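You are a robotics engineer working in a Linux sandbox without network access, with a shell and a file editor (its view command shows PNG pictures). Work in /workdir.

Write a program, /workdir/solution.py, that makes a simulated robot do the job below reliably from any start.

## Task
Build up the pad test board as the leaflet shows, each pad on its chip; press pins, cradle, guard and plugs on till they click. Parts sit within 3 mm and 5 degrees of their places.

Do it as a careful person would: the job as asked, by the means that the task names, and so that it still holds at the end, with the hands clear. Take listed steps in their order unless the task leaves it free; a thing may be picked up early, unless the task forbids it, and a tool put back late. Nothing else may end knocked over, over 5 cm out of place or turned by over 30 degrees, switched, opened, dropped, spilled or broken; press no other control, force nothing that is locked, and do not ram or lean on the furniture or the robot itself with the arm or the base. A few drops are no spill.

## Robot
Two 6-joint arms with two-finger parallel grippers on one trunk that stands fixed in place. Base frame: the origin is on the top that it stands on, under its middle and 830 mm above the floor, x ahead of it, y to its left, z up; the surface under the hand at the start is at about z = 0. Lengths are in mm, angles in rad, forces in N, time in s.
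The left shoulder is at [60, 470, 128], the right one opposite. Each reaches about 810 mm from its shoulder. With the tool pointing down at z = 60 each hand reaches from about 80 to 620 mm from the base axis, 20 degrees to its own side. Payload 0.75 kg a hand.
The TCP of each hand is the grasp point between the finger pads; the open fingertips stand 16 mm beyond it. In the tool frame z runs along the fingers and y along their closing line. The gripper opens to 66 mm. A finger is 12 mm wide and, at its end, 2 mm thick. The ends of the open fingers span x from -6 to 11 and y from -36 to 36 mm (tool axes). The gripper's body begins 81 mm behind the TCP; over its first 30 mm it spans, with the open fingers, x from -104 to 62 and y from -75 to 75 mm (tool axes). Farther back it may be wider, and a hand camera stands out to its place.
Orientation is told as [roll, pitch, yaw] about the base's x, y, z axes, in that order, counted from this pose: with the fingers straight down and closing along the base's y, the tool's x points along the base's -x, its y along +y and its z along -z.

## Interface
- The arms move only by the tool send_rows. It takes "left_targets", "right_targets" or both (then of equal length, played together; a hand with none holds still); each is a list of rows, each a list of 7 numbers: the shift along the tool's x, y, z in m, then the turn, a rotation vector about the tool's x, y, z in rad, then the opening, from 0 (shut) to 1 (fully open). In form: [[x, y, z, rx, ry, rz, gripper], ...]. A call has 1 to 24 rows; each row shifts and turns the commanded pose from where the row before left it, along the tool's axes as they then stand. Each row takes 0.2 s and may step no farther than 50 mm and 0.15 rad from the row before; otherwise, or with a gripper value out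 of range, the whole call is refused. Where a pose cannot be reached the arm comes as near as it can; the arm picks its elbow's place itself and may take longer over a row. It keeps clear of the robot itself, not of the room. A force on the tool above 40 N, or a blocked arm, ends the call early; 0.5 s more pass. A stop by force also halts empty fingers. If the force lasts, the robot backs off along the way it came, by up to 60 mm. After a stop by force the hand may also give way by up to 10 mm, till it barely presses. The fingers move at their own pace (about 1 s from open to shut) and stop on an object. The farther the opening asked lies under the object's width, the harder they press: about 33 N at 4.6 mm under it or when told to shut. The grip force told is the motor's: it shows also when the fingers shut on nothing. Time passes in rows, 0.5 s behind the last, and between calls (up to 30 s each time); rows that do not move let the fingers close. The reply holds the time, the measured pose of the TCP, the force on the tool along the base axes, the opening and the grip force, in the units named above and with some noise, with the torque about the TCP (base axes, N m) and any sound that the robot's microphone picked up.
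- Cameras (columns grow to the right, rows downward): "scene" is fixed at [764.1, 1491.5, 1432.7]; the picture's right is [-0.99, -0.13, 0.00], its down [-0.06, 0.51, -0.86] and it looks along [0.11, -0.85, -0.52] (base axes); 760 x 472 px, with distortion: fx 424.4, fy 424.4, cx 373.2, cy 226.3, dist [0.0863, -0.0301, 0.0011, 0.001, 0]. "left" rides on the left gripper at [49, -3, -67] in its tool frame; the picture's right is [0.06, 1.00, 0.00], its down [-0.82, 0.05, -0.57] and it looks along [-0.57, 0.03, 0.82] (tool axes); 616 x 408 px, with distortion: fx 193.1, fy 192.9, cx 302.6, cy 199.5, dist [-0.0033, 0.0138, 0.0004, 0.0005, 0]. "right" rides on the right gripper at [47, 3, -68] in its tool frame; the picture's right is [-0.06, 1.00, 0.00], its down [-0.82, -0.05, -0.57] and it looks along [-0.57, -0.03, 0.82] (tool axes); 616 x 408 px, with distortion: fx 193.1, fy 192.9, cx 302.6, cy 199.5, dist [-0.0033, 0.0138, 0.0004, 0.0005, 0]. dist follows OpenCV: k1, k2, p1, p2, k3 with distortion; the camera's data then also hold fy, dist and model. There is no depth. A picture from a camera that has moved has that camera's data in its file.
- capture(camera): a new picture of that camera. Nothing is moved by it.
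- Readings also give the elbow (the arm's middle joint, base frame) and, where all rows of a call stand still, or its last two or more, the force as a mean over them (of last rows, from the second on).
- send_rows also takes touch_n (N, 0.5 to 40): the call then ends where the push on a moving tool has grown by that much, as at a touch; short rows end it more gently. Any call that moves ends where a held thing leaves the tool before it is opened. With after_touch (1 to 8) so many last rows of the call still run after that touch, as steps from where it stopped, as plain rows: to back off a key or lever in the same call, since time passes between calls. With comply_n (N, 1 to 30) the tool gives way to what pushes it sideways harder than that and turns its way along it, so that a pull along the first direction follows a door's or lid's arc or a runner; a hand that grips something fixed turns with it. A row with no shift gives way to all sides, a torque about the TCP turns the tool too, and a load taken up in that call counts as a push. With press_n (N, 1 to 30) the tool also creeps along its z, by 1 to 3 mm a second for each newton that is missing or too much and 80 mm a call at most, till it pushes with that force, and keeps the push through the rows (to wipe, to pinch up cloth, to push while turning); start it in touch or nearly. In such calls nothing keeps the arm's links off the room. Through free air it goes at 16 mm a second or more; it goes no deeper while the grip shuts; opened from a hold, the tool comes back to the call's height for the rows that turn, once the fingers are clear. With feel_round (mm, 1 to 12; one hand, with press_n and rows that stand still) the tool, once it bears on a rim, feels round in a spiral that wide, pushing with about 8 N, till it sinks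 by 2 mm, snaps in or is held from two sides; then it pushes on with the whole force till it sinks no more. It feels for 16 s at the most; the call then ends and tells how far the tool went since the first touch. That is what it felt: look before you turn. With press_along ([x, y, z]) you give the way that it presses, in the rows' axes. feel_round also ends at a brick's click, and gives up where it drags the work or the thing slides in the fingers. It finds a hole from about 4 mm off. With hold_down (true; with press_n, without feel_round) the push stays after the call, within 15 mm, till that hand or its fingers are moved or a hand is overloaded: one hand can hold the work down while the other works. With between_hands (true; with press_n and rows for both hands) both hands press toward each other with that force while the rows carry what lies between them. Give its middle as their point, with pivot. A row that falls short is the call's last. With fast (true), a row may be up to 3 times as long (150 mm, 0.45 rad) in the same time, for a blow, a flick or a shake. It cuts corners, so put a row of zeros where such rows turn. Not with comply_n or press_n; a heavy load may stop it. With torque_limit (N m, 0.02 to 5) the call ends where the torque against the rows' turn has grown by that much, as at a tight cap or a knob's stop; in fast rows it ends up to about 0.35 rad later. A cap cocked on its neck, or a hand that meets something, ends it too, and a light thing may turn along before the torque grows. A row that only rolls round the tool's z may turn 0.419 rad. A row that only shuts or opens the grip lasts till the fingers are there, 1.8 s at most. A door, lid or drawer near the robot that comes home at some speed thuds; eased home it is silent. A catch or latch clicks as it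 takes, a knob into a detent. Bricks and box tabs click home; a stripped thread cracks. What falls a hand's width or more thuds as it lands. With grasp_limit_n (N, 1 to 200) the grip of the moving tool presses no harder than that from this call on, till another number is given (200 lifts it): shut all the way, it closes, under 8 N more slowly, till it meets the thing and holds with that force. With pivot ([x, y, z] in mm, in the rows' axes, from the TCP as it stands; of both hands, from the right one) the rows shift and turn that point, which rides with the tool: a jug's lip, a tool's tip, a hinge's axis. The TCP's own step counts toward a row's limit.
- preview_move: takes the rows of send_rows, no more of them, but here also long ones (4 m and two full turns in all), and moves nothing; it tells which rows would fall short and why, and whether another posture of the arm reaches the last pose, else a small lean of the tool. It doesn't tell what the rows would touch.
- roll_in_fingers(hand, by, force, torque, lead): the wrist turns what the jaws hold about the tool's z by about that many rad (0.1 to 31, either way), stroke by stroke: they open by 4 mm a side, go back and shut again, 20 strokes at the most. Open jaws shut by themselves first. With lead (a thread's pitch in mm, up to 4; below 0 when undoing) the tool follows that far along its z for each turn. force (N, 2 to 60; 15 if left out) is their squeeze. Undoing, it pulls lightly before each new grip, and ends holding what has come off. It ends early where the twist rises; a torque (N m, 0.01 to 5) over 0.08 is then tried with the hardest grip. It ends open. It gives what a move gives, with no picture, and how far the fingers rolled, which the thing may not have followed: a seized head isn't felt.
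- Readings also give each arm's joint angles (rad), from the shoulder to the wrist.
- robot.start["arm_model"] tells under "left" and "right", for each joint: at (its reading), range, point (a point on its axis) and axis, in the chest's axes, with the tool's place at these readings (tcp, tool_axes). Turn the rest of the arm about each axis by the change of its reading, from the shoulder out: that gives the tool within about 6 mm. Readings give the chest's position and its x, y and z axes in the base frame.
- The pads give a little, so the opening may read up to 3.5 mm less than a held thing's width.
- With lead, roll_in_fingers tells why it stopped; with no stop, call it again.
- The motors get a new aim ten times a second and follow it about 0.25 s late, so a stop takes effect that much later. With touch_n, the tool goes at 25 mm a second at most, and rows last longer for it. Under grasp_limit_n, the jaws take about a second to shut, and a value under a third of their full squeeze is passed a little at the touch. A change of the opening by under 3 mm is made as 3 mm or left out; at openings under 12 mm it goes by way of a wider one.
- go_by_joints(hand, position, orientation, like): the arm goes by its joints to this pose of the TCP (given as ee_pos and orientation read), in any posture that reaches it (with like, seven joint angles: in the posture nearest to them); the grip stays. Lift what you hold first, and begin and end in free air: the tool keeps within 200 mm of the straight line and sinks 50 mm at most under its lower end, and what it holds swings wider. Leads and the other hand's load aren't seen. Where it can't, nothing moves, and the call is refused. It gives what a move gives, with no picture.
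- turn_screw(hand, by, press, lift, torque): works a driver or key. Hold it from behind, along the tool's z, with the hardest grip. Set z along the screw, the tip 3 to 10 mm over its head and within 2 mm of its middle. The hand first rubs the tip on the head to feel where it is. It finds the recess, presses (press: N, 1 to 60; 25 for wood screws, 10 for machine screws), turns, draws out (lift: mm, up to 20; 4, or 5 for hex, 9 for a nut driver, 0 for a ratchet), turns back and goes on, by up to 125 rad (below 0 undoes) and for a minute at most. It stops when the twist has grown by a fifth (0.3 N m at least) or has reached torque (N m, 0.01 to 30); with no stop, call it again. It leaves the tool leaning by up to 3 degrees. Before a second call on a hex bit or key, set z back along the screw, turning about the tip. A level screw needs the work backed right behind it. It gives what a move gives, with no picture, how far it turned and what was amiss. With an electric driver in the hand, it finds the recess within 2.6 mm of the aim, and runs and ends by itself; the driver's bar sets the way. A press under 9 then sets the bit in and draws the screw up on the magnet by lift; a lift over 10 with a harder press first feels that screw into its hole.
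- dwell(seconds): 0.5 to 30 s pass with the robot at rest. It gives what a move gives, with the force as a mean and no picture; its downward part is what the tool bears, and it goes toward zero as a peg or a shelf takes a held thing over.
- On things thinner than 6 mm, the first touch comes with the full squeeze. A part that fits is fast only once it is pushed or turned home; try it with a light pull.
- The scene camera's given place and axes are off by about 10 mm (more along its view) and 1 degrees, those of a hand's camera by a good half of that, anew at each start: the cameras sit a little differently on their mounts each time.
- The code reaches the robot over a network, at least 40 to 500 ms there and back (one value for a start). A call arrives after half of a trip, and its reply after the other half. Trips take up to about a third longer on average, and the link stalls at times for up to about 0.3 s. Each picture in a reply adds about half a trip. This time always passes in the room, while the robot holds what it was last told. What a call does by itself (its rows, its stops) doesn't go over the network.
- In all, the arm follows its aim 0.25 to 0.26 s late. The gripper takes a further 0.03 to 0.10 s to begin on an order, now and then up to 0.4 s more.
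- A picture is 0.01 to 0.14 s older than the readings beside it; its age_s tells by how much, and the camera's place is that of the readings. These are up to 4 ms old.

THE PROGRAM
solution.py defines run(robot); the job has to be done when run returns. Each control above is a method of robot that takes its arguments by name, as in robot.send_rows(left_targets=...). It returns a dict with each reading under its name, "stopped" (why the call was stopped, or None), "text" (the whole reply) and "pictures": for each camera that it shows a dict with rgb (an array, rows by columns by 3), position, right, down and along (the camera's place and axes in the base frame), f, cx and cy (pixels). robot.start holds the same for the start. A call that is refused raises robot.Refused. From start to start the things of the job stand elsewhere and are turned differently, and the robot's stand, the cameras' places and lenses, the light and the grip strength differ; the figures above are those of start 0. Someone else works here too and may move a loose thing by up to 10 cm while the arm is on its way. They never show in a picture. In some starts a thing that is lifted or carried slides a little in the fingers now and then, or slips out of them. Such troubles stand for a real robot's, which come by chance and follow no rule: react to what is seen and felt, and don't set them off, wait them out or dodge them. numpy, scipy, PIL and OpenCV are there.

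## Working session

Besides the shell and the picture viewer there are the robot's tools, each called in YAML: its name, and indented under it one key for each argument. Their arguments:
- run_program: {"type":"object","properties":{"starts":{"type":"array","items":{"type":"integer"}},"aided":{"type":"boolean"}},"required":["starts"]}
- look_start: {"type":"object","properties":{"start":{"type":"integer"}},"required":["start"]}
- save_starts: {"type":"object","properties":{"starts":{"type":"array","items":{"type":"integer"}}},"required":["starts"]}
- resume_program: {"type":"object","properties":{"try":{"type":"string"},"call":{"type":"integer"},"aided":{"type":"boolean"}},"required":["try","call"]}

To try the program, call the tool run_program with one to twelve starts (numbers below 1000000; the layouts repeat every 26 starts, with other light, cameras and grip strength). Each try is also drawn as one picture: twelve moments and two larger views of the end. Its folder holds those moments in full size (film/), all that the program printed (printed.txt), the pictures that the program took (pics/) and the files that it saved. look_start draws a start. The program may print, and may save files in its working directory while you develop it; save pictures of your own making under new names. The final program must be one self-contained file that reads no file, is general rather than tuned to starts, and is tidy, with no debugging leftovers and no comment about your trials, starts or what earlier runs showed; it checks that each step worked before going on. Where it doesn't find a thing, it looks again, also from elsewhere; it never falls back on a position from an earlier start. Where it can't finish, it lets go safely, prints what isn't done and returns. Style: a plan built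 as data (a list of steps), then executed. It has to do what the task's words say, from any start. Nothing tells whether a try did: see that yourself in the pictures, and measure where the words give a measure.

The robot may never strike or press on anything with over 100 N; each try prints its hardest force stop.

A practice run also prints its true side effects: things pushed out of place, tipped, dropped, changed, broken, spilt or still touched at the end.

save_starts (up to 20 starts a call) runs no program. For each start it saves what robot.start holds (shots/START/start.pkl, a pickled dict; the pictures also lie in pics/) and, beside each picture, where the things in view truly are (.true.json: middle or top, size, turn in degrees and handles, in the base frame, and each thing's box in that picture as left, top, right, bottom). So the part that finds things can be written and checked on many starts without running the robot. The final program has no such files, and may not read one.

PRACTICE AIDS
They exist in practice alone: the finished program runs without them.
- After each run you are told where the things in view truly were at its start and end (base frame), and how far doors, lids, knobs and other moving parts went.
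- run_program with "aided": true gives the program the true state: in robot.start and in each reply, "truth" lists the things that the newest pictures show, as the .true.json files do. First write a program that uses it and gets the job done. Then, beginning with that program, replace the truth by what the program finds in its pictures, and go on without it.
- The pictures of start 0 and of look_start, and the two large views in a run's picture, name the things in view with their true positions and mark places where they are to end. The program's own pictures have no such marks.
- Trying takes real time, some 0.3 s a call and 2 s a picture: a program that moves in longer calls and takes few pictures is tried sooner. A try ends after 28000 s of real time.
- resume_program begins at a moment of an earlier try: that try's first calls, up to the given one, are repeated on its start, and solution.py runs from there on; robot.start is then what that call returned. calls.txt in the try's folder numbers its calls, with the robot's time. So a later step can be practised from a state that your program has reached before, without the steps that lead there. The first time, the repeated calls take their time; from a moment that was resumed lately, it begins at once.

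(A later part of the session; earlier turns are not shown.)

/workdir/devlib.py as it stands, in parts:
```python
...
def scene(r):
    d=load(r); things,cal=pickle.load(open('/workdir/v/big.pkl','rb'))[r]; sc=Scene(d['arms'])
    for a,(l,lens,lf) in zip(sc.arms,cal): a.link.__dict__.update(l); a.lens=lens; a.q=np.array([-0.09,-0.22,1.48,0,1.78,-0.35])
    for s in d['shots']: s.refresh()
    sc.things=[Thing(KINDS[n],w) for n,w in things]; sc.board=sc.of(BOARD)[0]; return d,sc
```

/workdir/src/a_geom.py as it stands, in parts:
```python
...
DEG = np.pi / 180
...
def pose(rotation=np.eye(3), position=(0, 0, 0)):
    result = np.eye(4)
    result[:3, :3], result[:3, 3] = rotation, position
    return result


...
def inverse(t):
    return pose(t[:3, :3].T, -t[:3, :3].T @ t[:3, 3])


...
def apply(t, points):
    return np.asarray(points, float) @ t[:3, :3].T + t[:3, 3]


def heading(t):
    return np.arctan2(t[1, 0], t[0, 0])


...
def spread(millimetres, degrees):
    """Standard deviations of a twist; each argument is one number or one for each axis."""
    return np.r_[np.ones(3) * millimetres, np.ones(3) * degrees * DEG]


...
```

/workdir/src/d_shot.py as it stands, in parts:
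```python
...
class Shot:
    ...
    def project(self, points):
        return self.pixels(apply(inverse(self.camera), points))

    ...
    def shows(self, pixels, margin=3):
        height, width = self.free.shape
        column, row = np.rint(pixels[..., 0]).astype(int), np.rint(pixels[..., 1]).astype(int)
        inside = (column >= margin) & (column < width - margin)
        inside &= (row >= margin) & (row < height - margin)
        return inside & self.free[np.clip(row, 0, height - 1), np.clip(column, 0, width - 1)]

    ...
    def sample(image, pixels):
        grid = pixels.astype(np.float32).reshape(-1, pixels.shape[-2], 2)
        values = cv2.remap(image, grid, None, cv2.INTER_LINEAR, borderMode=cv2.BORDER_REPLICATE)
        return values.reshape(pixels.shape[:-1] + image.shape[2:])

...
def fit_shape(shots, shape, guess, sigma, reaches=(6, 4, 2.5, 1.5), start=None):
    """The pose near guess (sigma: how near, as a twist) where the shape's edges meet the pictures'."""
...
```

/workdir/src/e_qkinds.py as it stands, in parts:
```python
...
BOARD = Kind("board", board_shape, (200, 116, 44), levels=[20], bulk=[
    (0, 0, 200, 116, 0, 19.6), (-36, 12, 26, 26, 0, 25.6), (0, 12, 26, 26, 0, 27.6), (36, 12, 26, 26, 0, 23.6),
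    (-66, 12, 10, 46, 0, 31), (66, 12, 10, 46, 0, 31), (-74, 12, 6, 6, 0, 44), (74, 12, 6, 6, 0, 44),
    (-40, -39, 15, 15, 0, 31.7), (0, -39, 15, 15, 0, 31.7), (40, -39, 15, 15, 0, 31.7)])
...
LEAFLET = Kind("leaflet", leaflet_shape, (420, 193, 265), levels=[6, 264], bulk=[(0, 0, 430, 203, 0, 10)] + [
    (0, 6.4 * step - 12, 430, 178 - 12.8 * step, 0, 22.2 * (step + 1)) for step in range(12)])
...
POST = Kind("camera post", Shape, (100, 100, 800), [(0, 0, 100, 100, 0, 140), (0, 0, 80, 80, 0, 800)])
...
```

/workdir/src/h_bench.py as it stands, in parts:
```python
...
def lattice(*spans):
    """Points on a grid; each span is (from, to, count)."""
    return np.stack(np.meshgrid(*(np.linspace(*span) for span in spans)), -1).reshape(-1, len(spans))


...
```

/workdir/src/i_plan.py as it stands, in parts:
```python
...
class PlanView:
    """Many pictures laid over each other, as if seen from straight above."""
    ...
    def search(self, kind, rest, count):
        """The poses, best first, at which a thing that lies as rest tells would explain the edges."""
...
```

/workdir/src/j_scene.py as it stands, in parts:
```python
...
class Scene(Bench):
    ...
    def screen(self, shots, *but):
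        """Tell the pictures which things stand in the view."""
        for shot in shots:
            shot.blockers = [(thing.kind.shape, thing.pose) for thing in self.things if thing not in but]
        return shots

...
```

View /workdir/v/a.png

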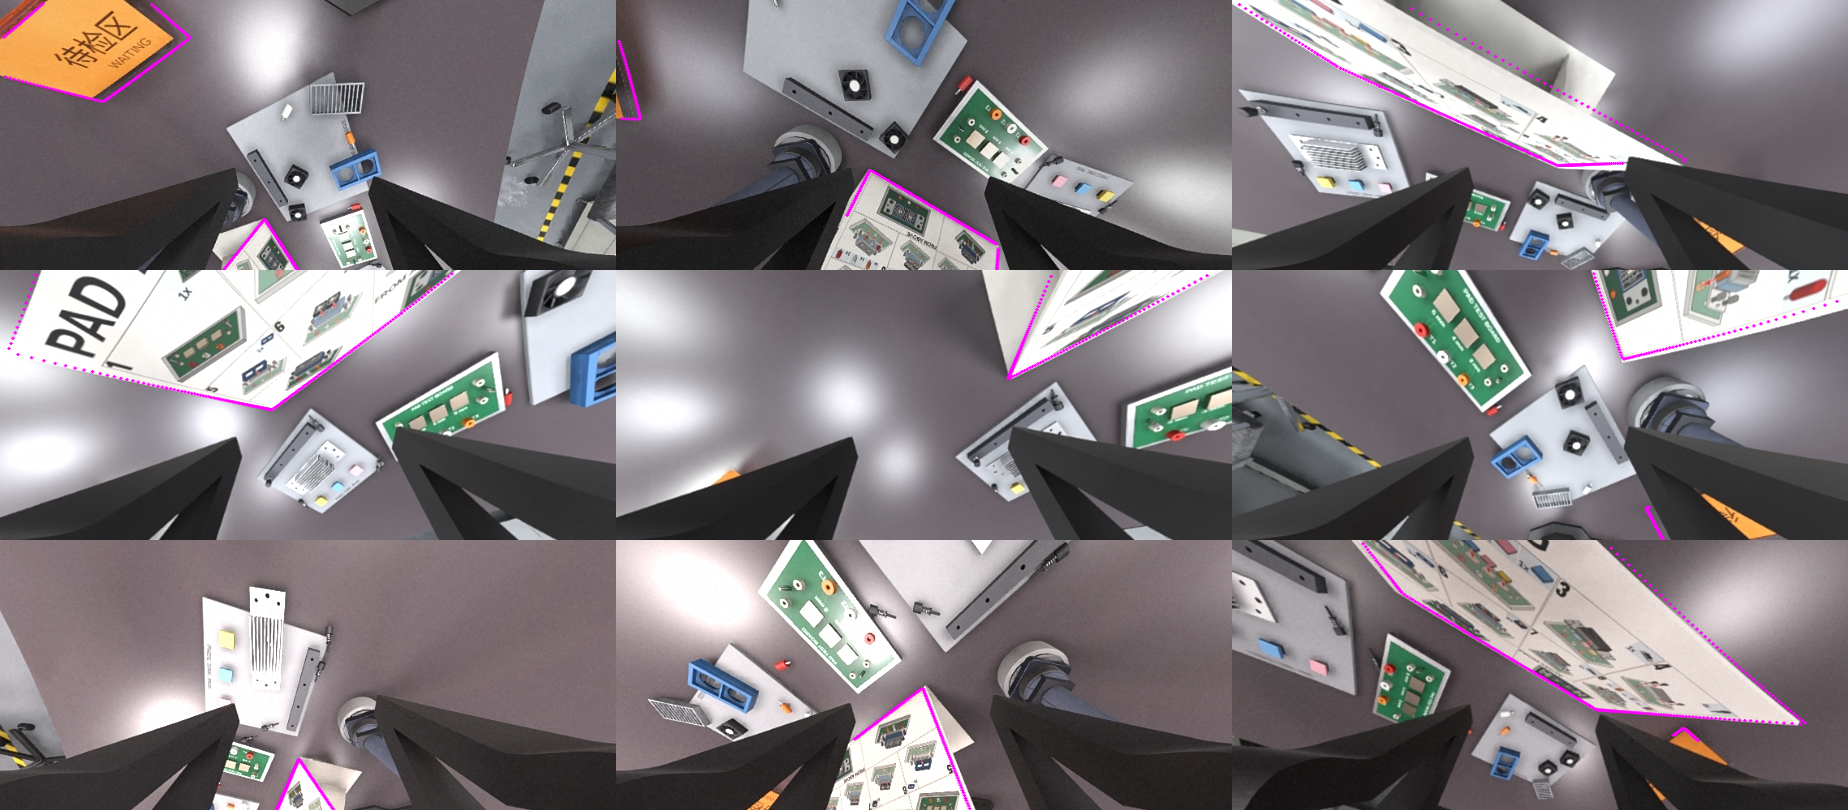

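```bash
cd /workdir; cat > t.py <<'E'
from devlib import *
for r in('018_start42','019_start32','019_start2'):
    d,sc=scene(r); L=sc.of(LEAFLET)[0]; S=[s for s in d['shots'] if s.tag=='survey']; sc.things=sc.of(POST,BOARD); sc.screen(S)
    wide=PlanView(S,(-250,-780),(920,780),5,sc); print(r,L.pose[:2,3],heading(L.pose)/DEG,fit_shape(S,LEAFLET.sketch,L.pose,spread((12,12,.01),(.01,.01,3)),(5,3))[1:3])
    P=lattice((-190,190,7),(.08,.92,5)); P=np.c_[P[:,0],-96+153*P[:,1],2+262*P[:,1]]
    def paper(w):
        v=[]
        for s in S:
            px=s.project(apply(w,P)); ok=s.shows(px)&(apply(inverse(s.camera)@w,P)[:,2]>20)
            if ok.any(): v+=list(s.sample(s.smooth,px[ok][None])[0].max(1)/np.median(s.smooth[s.free].max(1)[::17]))
        return np.mean(np.array(v)>1.0).round(2),len(v)
    for sc_,w in wide.search(LEAFLET,np.eye(4),12):
        f=fit_shape(S,LEAFLET.sketch,w,spread((12,12,.01),(.01,.01,3)),(10,7,5,3)); print(round(sc_,2),f.pose[:2,3].round(),round(heading(f.pose)/DEG),round(f.score,2),f.count,paper(f.pose))
E
python t.py
```

```text
018_start42 [ 166.82 -277.33] 134.02895269623693 (0.434166816948586, 610)
0.61 [ 168. -274.] 134 0.38 614 (np.float64(0.86), 140)
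0.6 [393. 317.] 135 0.41 473 (np.float64(0.56), 205)
0.59 [350. 359.] 136 0.36 440 (np.float64(0.52), 185)
0.49 [  92. -200.] 134 0.39 501 (np.float64(0.76), 113)
0.44 [384. 143.] -50 0.14 679 (np.float64(0.36), 198)
0.44 [ 306. -143.] -46 0.25 649 (np.float64(0.52), 165)
0.43 [ 260. -102.] -43 0.2 658 (np.float64(0.58), 158)
0.43 [358. 172.] -50 0.15 697 (np.float64(0.33), 202)
0.42 [ 447. -110.] -46 0.14 904 (np.float64(0.64), 242)
0.4 [312. 236.] -45 0.18 726 (np.float64(0.29), 192)
0.39 [259. 289.] -44 0.19 644 (np.float64(0.31), 165)
0.37 [ 474. -446.] 154 0.14 811 (np.float64(0.68), 170)
019_start32 [ 211.75 -301.41] 134.6786793627548 (0.4650023926220448, 686)
0.67 [ 232. -321.] 135 0.37 663 (np.float64(0.82), 158)
0.52 [ 343. -161.] -44 0.24 716 (np.float64(0.56), 188)
0.51 [379. 331.] 136 0.28 557 (np.float64(0.42), 195)
0.49 [289. 267.] -44 0.16 741 (np.float64(0.32), 183)
0.47 [438. 116.] -47 0.16 771 (np.float64(0.29), 218)
0.42 [358. 199.] -45 0.15 827 (np.float64(0.34), 213)
0.41 [429. 547.] -44 0.32 717 (np.float64(0.48), 157)
0.41 [ 145. -392.] -46 0.24 237 (np.float64(0.71), 92)
0.41 [546. 167.] 136 0.35 693 (np.float64(0.51), 249)
0.41 [463. 514.] -44 0.3 809 (np.float64(0.51), 180)
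0.38 [ 534. -227.] 142 0.19 783 (np.float64(0.66), 255)
0.37 [ 541. -170.] -49 0.1 897 (np.float64(0.67), 255)
019_start2 [530.5  103.67] -90.16992364807246 (0.5654261990282619, 1065)
0.72 [530. 105.] -90 0.56 1064 (np.float64(0.84), 237)
0.61 [338. 108.] 90 0.37 640 (np.float64(0.48), 203)
0.56 [338. 175.] 92 0.16 666 (np.float64(0.53), 194)
0.52 [337. 250.] 90 0.26 663 (np.float64(0.48), 170)
0.48 [338. -19.] 90 0.28 690 (np.float64(0.44), 206)
0.42 [-47.  32.] -91 0.33 134 (np.float64(0.42), 45)
0.4 [212. 125.] 88 0.17 528 (np.float64(0.74), 174)
0.39 [211.  78.] 89 0.15 556 (np.float64(0.73), 184)
0.39 [ 247. -285.] 1 0.13 389 (np.float64(0.3), 159)
0.39 [208.   0.] 88 0.15 558 (np.float64(0.66), 183)
0.38 [ 160. -283.] -1 0.2 309 (np.float64(0.31), 132)
0.38 [ 207. -283.] -1 0.15 355 (np.float64(0.29), 148)
```

```bash
cd /workdir; ls; wc -l src/*; cat build.sh
```

```text
build.sh
dev.py
devlib.py
lay.py
lib0.py
old
p1.py
pics
runs
shots
show.py
solution.py
src
start0
t.py
t22.py
t24.py
v
vw.py
x
   80 src/a_geom.py
   73 src/b_kin.py
   97 src/c_shape.py
  139 src/d_shot.py
   97 src/e_parts.py
   92 src/e_qkinds.py
   99 src/f_arm.py
   99 src/g_calib.py
  161 src/h_bench.py
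   99 src/i_plan.py
   90 src/j_scene.py
 1126 total
#!/bin/sh
# build.sh [extra.py ...] : src/* (+ extras) -> solution.py
cat /workdir/src/*.py "$@" > /workdir/solution.py
python -c "import ast;ast.parse(open('/workdir/solution.py').read())"
```

```bash
cd /workdir; cat src/a_geom.py src/b_kin.py src/c_shape.py
```

```text
import copy
from collections import namedtuple

import cv2
import numpy as np
from scipy import ndimage
from scipy.optimize import least_squares
from scipy.spatial.transform import Rotation

# ---------------------------------------------------------------- geometry
# Lengths are in mm. A pose is a 4 x 4 matrix, a twist is a shift and a rotation vector.

UP = np.array([0.0, 0.0, 1.0])
DOWNWARD = np.diag([-1.0, 1.0, -1.0])
DEG = np.pi / 180
norm = np.linalg.norm


def unit(v):
    return v / np.maximum(norm(v, axis=-1, keepdims=True), 1e-12)


def pose(rotation=np.eye(3), position=(0, 0, 0)):
    result = np.eye(4)
    result[:3, :3], result[:3, 3] = rotation, position
    return result


def shift(x=0.0, y=0.0, z=0.0):
    return pose(position=(x, y, z))


def rotvec(vector):
    return cv2.Rodrigues(np.array(vector, float))[0]


def turn(axis, angle):
    return pose(rotvec(np.eye(3)["xyz".index(axis)] * angle))


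def inverse(t):
    return pose(t[:3, :3].T, -t[:3, :3].T @ t[:3, 3])


def from_twist(twist):
    return pose(rotvec(twist[3:6]), twist[:3])


def to_twist(t):
    return np.concatenate([t[..., :3, 3], Rotation.from_matrix(t[..., :3, :3]).as_rotvec()], -1)


def apply(t, points):
    return np.asarray(points, float) @ t[:3, :3].T + t[:3, 3]


def heading(t):
    return np.arctan2(t[1, 0], t[0, 0])


def flat(x, y, z, yaw):
    return shift(x, y, z) @ turn("z", yaw)


def wrap(angle):
    return (angle + np.pi) % (2 * np.pi) - np.pi


def spread(millimetres, degrees):
    """Standard deviations of a twist; each argument is one number or one for each axis."""
    return np.r_[np.ones(3) * millimetres, np.ones(3) * degrees * DEG]


def between(start, end, pace):
    """Poses on the straight way from start to end, without the first."""
    rotation = to_twist(inverse(start) @ end)[3:]
    way = end[:3, 3] - start[:3, 3]
    count = int(max(norm(way) / pace, norm(rotation) * 250 / pace)) + 1
    return np.array([pose(start[:3, :3] @ rotvec(rotation * share), start[:3, 3] + way * share)
                     for share in np.arange(1, count + 1) / count])


# ---------------------------------------------------------------- arm kinematics

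JOINTS = [0, 1, 3, 4, 5, 6]


def spin(axis, angles):
    """Rotation matrices about the y or z axis for an array of angles."""
    cos, sin = np.cos(angles), np.sin(angles)
    result = np.zeros(np.shape(angles) + (3, 3))
    i, j, k = (0, 1, 2) if axis == "z" else (2, 0, 1)
    result[..., i, i], result[..., j, j], result[..., k, k] = cos, cos, 1
    result[..., j, i], result[..., i, j] = sin, -sin
    return result


class Linkage:
    """The geometry of one arm: turret, shoulder, elbow and a wrist whose three axes meet.

    Joint angles are those that the motors read; stand, offsets and tip tell how the real arm differs."""

    def __init__(self, model, chest):
        points, angles = np.array(model["point"]), np.array(model["at"])
        self.side = np.sign(model["axis"][0][2])
        self.stand = shift(*points[1][:2], points[1, 2] + chest[2])
        self.limits = np.array(model["range"])[JOINTS]
        self.upper, self.fore = norm(points[3] - points[1]), norm(points[5] - points[3])
        self.hand = norm(np.array(model["tcp"]) - points[5]) * UP
        self.offsets, self.tip = np.zeros(6), np.zeros(3)
        outward = (np.cos(angles[0]), self.side * np.sin(angles[0]), 0)
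        self.crook = np.arctan2((points[3] - points[1]) @ outward, points[3, 2] - points[1, 2]) - angles[1]

    def chain(self, q):
        """Elbow, wrist, tool pose and the six joint axes for joint angles q (..., 6)."""
        q = q + self.offsets
        turret = self.stand[:3, :3] @ spin("z", self.side * q[..., 0])
        elbow = self.stand[:3, 3] + self.upper * (turret @ spin("y", q[..., 1] + self.crook))[..., 2]
        fore = turret @ spin("y", q[..., 1] + q[..., 2]) @ spin("z", self.side * q[..., 3])
        wrist = elbow + self.fore * fore[..., 2]
        tool = np.zeros(q.shape[:-1] + (4, 4))
        tool[..., :3, :3] = fore @ spin("y", q[..., 4]) @ spin("z", self.side * q[..., 5])
        tool[..., :3, 3], tool[..., 3, 3] = wrist + tool[..., :3, :3] @ (self.hand + self.tip), 1
        axes = [self.side * turret[..., 2], turret[..., 1], turret[..., 1],
                self.side * fore[..., 2], fore[..., 1], self.side * tool[..., :3, 2]]
        return elbow, wrist, tool, np.stack(axes, -2)

    def forward(self, q):
        return self.chain(q)[2]

    def levers(self, q, point):
        """How a point that rides with the hand moves with each joint, and the joints' axes."""
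        elbow, wrist, _, axes = self.chain(q)
        shoulder = np.broadcast_to(self.stand[:3, 3], elbow.shape)
        pivots = np.stack([shoulder, shoulder, elbow, wrist, wrist, wrist], -2)
        return np.cross(axes, np.asarray(point)[..., None, :] - pivots), axes

    def solve(self, tool):
        """Joint angles (elbow up, wrist bent forward) for tool poses, and the wrist's distance."""
        tool = inverse(self.stand) @ tool
        reach = tool[..., :3, 3] - tool[..., :3, :3] @ (self.hand + self.tip)
        distance, outward = norm(reach, axis=-1), norm(reach[..., :2], axis=-1)
        azimuth = np.arctan2(reach[..., 1], reach[..., 0])
        cosine = (distance ** 2 - self.upper ** 2 - self.fore ** 2) / (2 * self.upper * self.fore)
        bend = np.arccos(np.clip(cosine, -1, 1))
        lean = np.arctan2(outward, reach[..., 2])
        lean = lean - np.arctan2(self.fore * np.sin(bend), self.upper + self.fore * np.cos(bend))
        rest = np.swapaxes(spin("z", azimuth) @ spin("y", lean + bend), -1, -2) @ tool[..., :3, :3]
        q = np.stack([self.side * azimuth, lean - self.crook, bend + self.crook,
                      self.side * np.arctan2(rest[..., 1, 2], rest[..., 0, 2]),
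                      np.arccos(np.clip(rest[..., 2, 2], -1, 1)),
                      self.side * np.arctan2(rest[..., 2, 1], -rest[..., 2, 0])], -1)
        return q - self.offsets, distance


# ---------------------------------------------------------------- shapes

class Shape:
    """A part: boxes and upright rods that hide what lies behind them, and edges that show."""

    def __init__(self, pitch):
        self.pitch = pitch
        self.boxes, self.rods, self.sides = np.zeros((0, 2, 3)), np.zeros((0, 5)), []
        self.points, self.tangents = np.zeros((0, 3)), np.zeros((0, 3))

    def _add(self, points, tangents):
        self.points = np.vstack([self.points, points])
        self.tangents = np.vstack([self.tangents, tangents])
        return self

    def _along(self, a, b):
        a, b = np.array(a, float), np.array(b, float)
        count = max(1, int(norm(b - a) / self.pitch))
        share = (np.arange(count)[:, None] + 0.7) / (count + 0.4)
        return a + share * (b - a), np.tile(unit(b - a), (count, 1))

    def line(self, a, b):
        return self._add(*self._along(a, b))

    def frame(self, x, y, length, width, z):
        corners = [(x + i * length / 2, y + j * width / 2, z)
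                   for i, j in ((-1, -1), (1, -1), (1, 1), (-1, 1))]
        for k in range(4):
            self.line(corners[k - 1], corners[k])
        return self

    def ring(self, x, y, diameter, z):
        count = max(10, int(np.pi * diameter / self.pitch))
        angle = np.arange(count) * 2 * np.pi / count
        radial = np.c_[np.cos(angle), np.sin(angle), 0 * angle]
        return self._add(radial * diameter / 2 + (x, y, z), np.cross(UP, radial))

    def box(self, x, y, length, width, bottom, top, edges="top foot corners"):
        solid = [(x - length / 2, y - width / 2, bottom), (x + length / 2, y + width / 2, top)]
        self.boxes = np.vstack([self.boxes, [solid]])
        if "top" in edges:
            self.frame(x, y, length, width, top)
        if "foot" in edges:
            self.frame(x, y, length, width, bottom)
        if "corners" in edges:
            for i in (x - length / 2, x + length / 2):
                for j in (y - width / 2, y + width / 2):
                    self.line((i, j, bottom), (i, j, top))
        return self

    def rod(self, x, y, diameter, bottom, top, edges="top foot sides"):
        self.rods = np.vstack([self.rods, (x, y, diameter / 2, bottom, top)])
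        if "top" in edges:
            self.ring(x, y, diameter, top)
        if "foot" in edges:
            self.ring(x, y, diameter, bottom)
        if "sides" in edges:
            self.sides.append((self._along((x, y, bottom), (x, y, top))[0], diameter / 2))
        return self

    def hides(self, eye, points, slack=0.25):
        """Which of the points lie behind a solid, seen from eye (both in the part's frame)."""
        rays = points - eye
        rays = np.where(np.abs(rays) < 1e-9, 1e-9, rays)[:, None]
        low = (self.boxes[:, 0] + slack - eye) / rays
        high = (self.boxes[:, 1] - slack - eye) / rays
        enter, leave = np.minimum(low, high).max(2), np.maximum(low, high).min(2)
        hidden = ((enter < leave) & (enter < 1) & (leave > 0)).any(1)
        offset = eye[:2] - self.rods[:, :2]
        a, b = (rays[..., :2] ** 2).sum(2), (rays[..., :2] * offset).sum(2)
        square = b * b - a * ((offset ** 2).sum(1) - (self.rods[:, 2] - slack) ** 2)
        root = np.sqrt(np.maximum(square, 0))
        low = (self.rods[:, 3] + slack - eye[2]) / rays[..., 2]
        high = (self.rods[:, 4] - slack - eye[2]) / rays[..., 2]
        enter = np.maximum((-b - root) / a, np.minimum(low, high))
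        leave = np.minimum((-b + root) / a, np.maximum(low, high))
        return hidden | ((square > 0) & (enter < leave) & (enter < 1) & (leave > 0)).any(1)

    def edges(self, eye):
        """All edge points and their directions, with the rods' outlines as seen from eye."""
        points, tangents = [self.points], [self.tangents]
        for axis, radius in self.sides:
            toward = (eye - axis[0]) * (1, 1, 0)
            cosine = min(radius / max(norm(toward), 1e-6), 1.0)
            toward = unit(toward)
            for sign in (-1, 1):
                radial = cosine * toward + sign * np.sqrt(1 - cosine ** 2) * np.cross(UP, toward)
                points.append(axis + radius * radial)
                tangents.append(np.tile(sign * UP, (len(axis), 1)))
        return np.vstack(points), np.vstack(tangents)

    def outline(self, eye):
        points, tangents = self.edges(eye)
        seen = ~self.hides(eye, points)
        return points[seen], tangents[seen]
```

```bash
cd /workdir; cat src/d_shot.py src/e_parts.py
```

```text
# ---------------------------------------------------------------- pictures

Fit = namedtuple("Fit", "pose score count information")
FINGER_RIM = np.array([(-18.1, 4.6, -30), (-1.4, 0, 16.4), (8.4, 0, 16.4), (8.4, 2, 16.4),
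                       (13.6, 13.7, -10), (21, 24, -27)])


def camera_pose(picture):
    u, _, v = np.linalg.svd(np.array([picture["right"], picture["down"], picture["along"]]).T)
    return pose(u @ v, picture["position"])


class Shot:
    """One picture of a hand camera, with the arm's joint readings and opening at that moment."""

    def __init__(self, picture, arm, q):
        self.rgb = np.ascontiguousarray(picture["rgb"])
        self.arm, self.q, self.opening = arm, q, arm.opening
        self.focal = np.array([picture["f"], picture.get("fy", picture["f"])])
        self.centre = np.array([picture["cx"], picture["cy"]])
        self.distortion = np.array(picture.get("dist", np.zeros(5)), float)
        self.smooth = cv2.GaussianBlur(self.rgb.astype(np.float32), (0, 0), 0.6)
        self.blockers = []
        self.refresh()

    def refresh(self):
        """Place the camera and mask the fingers, by what is now known about the arm."""
        self.tool = self.arm.link.forward(self.q)
        self.camera = self.tool @ self.arm.lens
        covered = np.zeros(self.rgb.shape[:2], np.uint8)
        for side in (-1, 1):
            corners = (FINGER_RIM + (0, self.opening / 2, 0)) * (1, side, 1)
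            rim = self.pixels(apply(inverse(self.arm.lens), corners))
            rim = np.vstack([rim[0] + 900 * unit(rim[0] - rim[1]), rim, rim[-1] + (900 * side, 0)])
            cv2.fillPoly(covered, [np.rint(np.vstack([rim, (900 * side, 2000)])).astype(np.int32)], 1)
        self.free = cv2.dilate(covered, np.ones((7, 7), np.uint8)) == 0

    def pixels(self, points):
        """Where points given in the camera's frame show."""
        k1, k2, p1, p2 = self.distortion[:4]
        depth = np.maximum(points[..., 2], 1e-3)
        x, y = np.clip(points[..., 0] / depth, -3, 3), np.clip(points[..., 1] / depth, -3, 3)
        r2 = x * x + y * y
        gain = 1 + k1 * r2 + k2 * r2 * r2
        bent = np.stack([x * gain + 2 * p1 * x * y + p2 * (r2 + 2 * x * x),
                         y * gain + p1 * (r2 + 2 * y * y) + 2 * p2 * x * y], -1)
        return bent * self.focal + self.centre

    def project(self, points):
        return self.pixels(apply(inverse(self.camera), points))

    def rays(self, pixels):
        """The directions, in the camera's frame, in which pixels look."""
        pixels = np.asarray(pixels, float)
        rays = np.concatenate([(pixels - self.centre) / self.focal, pixels[..., :1] * 0 + 1], -1)
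        for _ in range(12):
            rays[..., :2] += 0.8 * (pixels - self.pixels(rays)) / self.focal
        return rays

    def shows(self, pixels, margin=3):
        height, width = self.free.shape
        column, row = np.rint(pixels[..., 0]).astype(int), np.rint(pixels[..., 1]).astype(int)
        inside = (column >= margin) & (column < width - margin)
        inside &= (row >= margin) & (row < height - margin)
        return inside & self.free[np.clip(row, 0, height - 1), np.clip(column, 0, width - 1)]

    @staticmethod
    def sample(image, pixels):
        grid = pixels.astype(np.float32).reshape(-1, pixels.shape[-2], 2)
        values = cv2.remap(image, grid, None, cv2.INTER_LINEAR, borderMode=cv2.BORDER_REPLICATE)
        return values.reshape(pixels.shape[:-1] + image.shape[2:])

    def normals(self, to_camera, points, tangents):
        pixels = self.pixels(apply(to_camera, points))
        along = unit(self.pixels(apply(to_camera, points + 0.1 * tangents)) - pixels)
        return pixels, np.stack([-along[..., 1], along[..., 0]], -1)

    def outline(self, shape, where):
        """The edge points of a part at this pose that the picture can show, and their directions."""
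        to_camera = inverse(self.camera) @ where
        points, tangents = shape.outline(inverse(to_camera)[:3, 3])
        seen = self.shows(self.pixels(apply(to_camera, points)))
        for other, place in self.blockers:
            back = inverse(place)
            seen &= ~other.hides(apply(back, self.camera[:3, 3]), apply(back @ where, points), -0.7)
        return points[seen], tangents[seen]

    def crossings(self, pixels, normals, reach):
        """For each pixel: how far along its normal the nearest clear edge lies, and how clear."""
        steps = np.arange(-reach - 1.5, reach + 1.6, 0.5)
        line = pixels[:, None] + normals[:, None] * steps[:, None]
        beside = normals[:, None, ::-1] * (1, -1)
        profile = sum(self.sample(self.smooth, line + k * beside) for k in (-1, 0, 1)) / 3
        slope = norm(profile[:, 3:] - profile[:, :-3], axis=2) / 2.6
        level = (profile[:, 3:] + profile[:, :-3])[:, 1:-1].mean(2) / 2 + 25
        steps = steps[:-3] + 0.75
        before, middle, after = slope[:, :-2], slope[:, 1:-1], slope[:, 2:]
        peak = (middle >= before) & (middle > after)
        strength = peak * middle / level
        merit = np.minimum(strength, 0.25) ** 0.7 * np.exp(-0.7 * (steps[1:-1] / reach) ** 2)
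        index = np.arange(len(pixels)), merit.argmax(1)
        bend = np.maximum(2 * middle[index] - before[index] - after[index], 1e-6)
        offset = steps[1:-1][index[1]] + 0.25 * np.clip((after[index] - before[index]) / bend, -1, 1)
        return offset, strength[index]


def fit_shape(shots, shape, guess, sigma, reaches=(6, 4, 2.5, 1.5), start=None):
    """The pose near guess (sigma: how near, as a twist) where the shape's edges meet the pictures'."""
    where = guess if start is None else start
    nudges = [from_twist(step) for step in np.diag([0.01] * 3 + [1e-4] * 3)]
    prior = np.diag(1 / np.square(sigma))
    for reach in reaches:
        slopes, offsets, clear = [], [], []
        for shot in shots:
            points, tangents = shot.outline(shape or shot.only, where)
            if len(points) < 3:
                continue
            to_camera = inverse(shot.camera) @ where
            pixels, normals = shot.normals(to_camera, points, tangents)
            offset, strength = shot.crossings(pixels, normals, reach)
            moved = [((shot.pixels(apply(to_camera @ nudge, points)) - pixels) * normals).sum(1)
                     for nudge in nudges]
            slopes.append(np.array(moved).T / ([0.01] * 3 + [1e-4] * 3))
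            offsets.append(offset)
            clear.append(np.clip((strength - 0.015) / 0.05, 0, 1))
        if not slopes:
            return Fit(where, 0.0, 0, np.zeros((6, 6)))
        slope, offset, clear = np.vstack(slopes), np.concatenate(offsets), np.concatenate(clear)
        drift, step = to_twist(inverse(guess) @ where), np.zeros(6)
        for scale in (1.0, 0.6, 0.4, 0.3, 0.3):
            miss = offset - slope @ step
            weight = clear / (1 + (miss / max(scale * reach, 0.6)) ** 2) ** 2
            information = slope.T @ (slope * weight[:, None])
            step = np.linalg.solve(information + prior, slope.T @ (weight * offset) - prior @ drift)
        where = where @ from_twist(step)
    agree = clear * np.exp(-0.5 * ((offset - slope @ step) / 0.7) ** 2)
    return Fit(where, float(agree.mean()), len(agree), information)


# ---------------------------------------------------------------- the parts

def finger_shape(opening):
    shape = Shape(1.2)
    for side in (-1, 1):
        near, far, root, back, shoulder = (np.array(
            [(8.35, -0.1, 16.35), (-1.37, -0.1, 16.38), (-18.1, 4.6, -30), (8.35, 2.04, 16.35),
             (13.6, 13.7, -10)]) + (0, opening / 2, 0)) * (1, side, 1)
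        shape.line(near, far).line(far, root).line(back, shoulder)
    return shape


def board_shape(pitch):
    shape = Shape(pitch).box(0, 0, 198.5, 114.3, 0, 17.7, "top").frame(0, 0, 180, 100, 19.6)
    for x, top in ((-36, 25.6), (0, 27.6), (36, 23.6)):
        shape.box(x, 12, 26, 26, 19.6, top, "top")
    for side in (-1, 1):
        for y in (-6, 30):
            shape.rod(side * 66, y, 10.5, 19.6, 31.1, "top sides").ring(side * 66, y, 4.2, 31.1)
        shape.rod(side * 74, 12, 5.9, 19.6, 40, "sides")
    for x in (-40, 0, 40):
        shape.rod(x, -39, 16, 19.6, 31.7).ring(x, -39, 4.4, 31.7)
    return shape


def pad_shape(pitch, thickness):
    return Shape(pitch).box(0, 0, 23.6, 23.6, 0.15, thickness - 0.15)


def sink_shape(pitch):
    shape = Shape(pitch).box(0, 0, 163.6, 55.6, 0, 6, "top foot")
    for y in range(-24, 25, 6):
        shape.box(0, y, 89.6, 2.1, 6, 30, "top corners" if abs(y) == 24 else "top")
    for side in (-1, 1):
        shape.ring(side * 74, 0, 6.8, 6).ring(side * 66, -18, 5.2, 6).ring(side * 66, 18, 5.2, 6)
    return shape


def cradle_shape(pitch):
    shape = Shape(pitch).frame(0, 0, 97, 57, 23).box(0, 0, 97, 57, 0, 15, "foot")
    for side in (-1, 1):
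        shape.frame(side * 22, 0, 41.5, 41.5, 23).frame(side * 22, 0, 41.5, 41.5, 15)
        shape.ring(side * 22, 0, 34, 15)
        shape.box(0, side * 24.6, 97, 7.8, 0, 23, "").box(side * 45.6, 0, 5.8, 57, 0, 23, "")
        shape.line((48.5, side * 28.5, 0), (48.5, side * 28.5, 23))
        shape.line((-48.5, side * 28.5, 0), (-48.5, side * 28.5, 23))
    return shape.box(0, 0, 2.5, 57, 0, 23, "")


def guard_shape(pitch):
    shape = Shape(pitch).box(0, 0, 92.6, 48.3, 0.3, 15).frame(0, 0, 86.5, 42.5, 15)
    for bar in range(-5, 6):
        for side in (-1.2, 1.2):
            shape.line((bar * 7.22 + side, -21, 15), (bar * 7.22 + side, 21, 15))
    return shape


def fan_shape(pitch):
    return Shape(pitch).box(0, 0, 39.5, 39.5, 0.3, 19.8).ring(0, 0, 36.4, 19.8).ring(0, 0, 14.6, 20)


def pin_shape(pitch):
    shape = Shape(pitch).rod(0, 0, 13.6, 30.2, 41.8).rod(0, 0, 8.6, 17.4, 30.2, "sides")
    return shape.rod(0, 0, 9.7, 15, 17.4).rod(0, 0, 3.6, 2, 15, "sides")


def plug_shape(pitch):
    return Shape(pitch).rod(0, 0, 12.6, 10.2, 31.7).rod(0, 0, 3.8, 1.5, 10.2, "sides")


def tray_shape(pitch, length, rack, holes):
    shape = Shape(pitch).box(0, 0, length, 220, 0, 8, "top").box(0, 88, rack, 22, 8, 26.5, "top")
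    for x in holes:
        shape.ring(x, 88, 4.5, 26.5)
    return shape


def leaflet_shape(pitch):
    shape = Shape(pitch).line((-210, -96, 2), (210, -96, 2)).line((-210, 57, 264), (210, 57, 264))
    for side in (-210, 210):
        shape.line((side, -96, 2), (side, 57, 264))
    for step in range(12):
        front = -96 + 12.75 * (step + 1)
        shape.box(0, (front + 62) / 2, 420, 62 - front, 0, 22 * (step + 1), "")
    return shape


def sign_shape(pitch):
    shape = Shape(pitch).line((-100, 0, 110), (100, 0, 110))
    for side in (-45, 45):
        shape.line((-100, side, 1), (100, side, 1))
        shape.line((-100, side, 1), (-100, 0, 110)).line((100, side, 1), (100, 0, 110))
    for step in range(4):
        shape.box(0, 0, 200, 67.5 - 21 * step, 0, 27 * (step + 1), "")
    return shape
```

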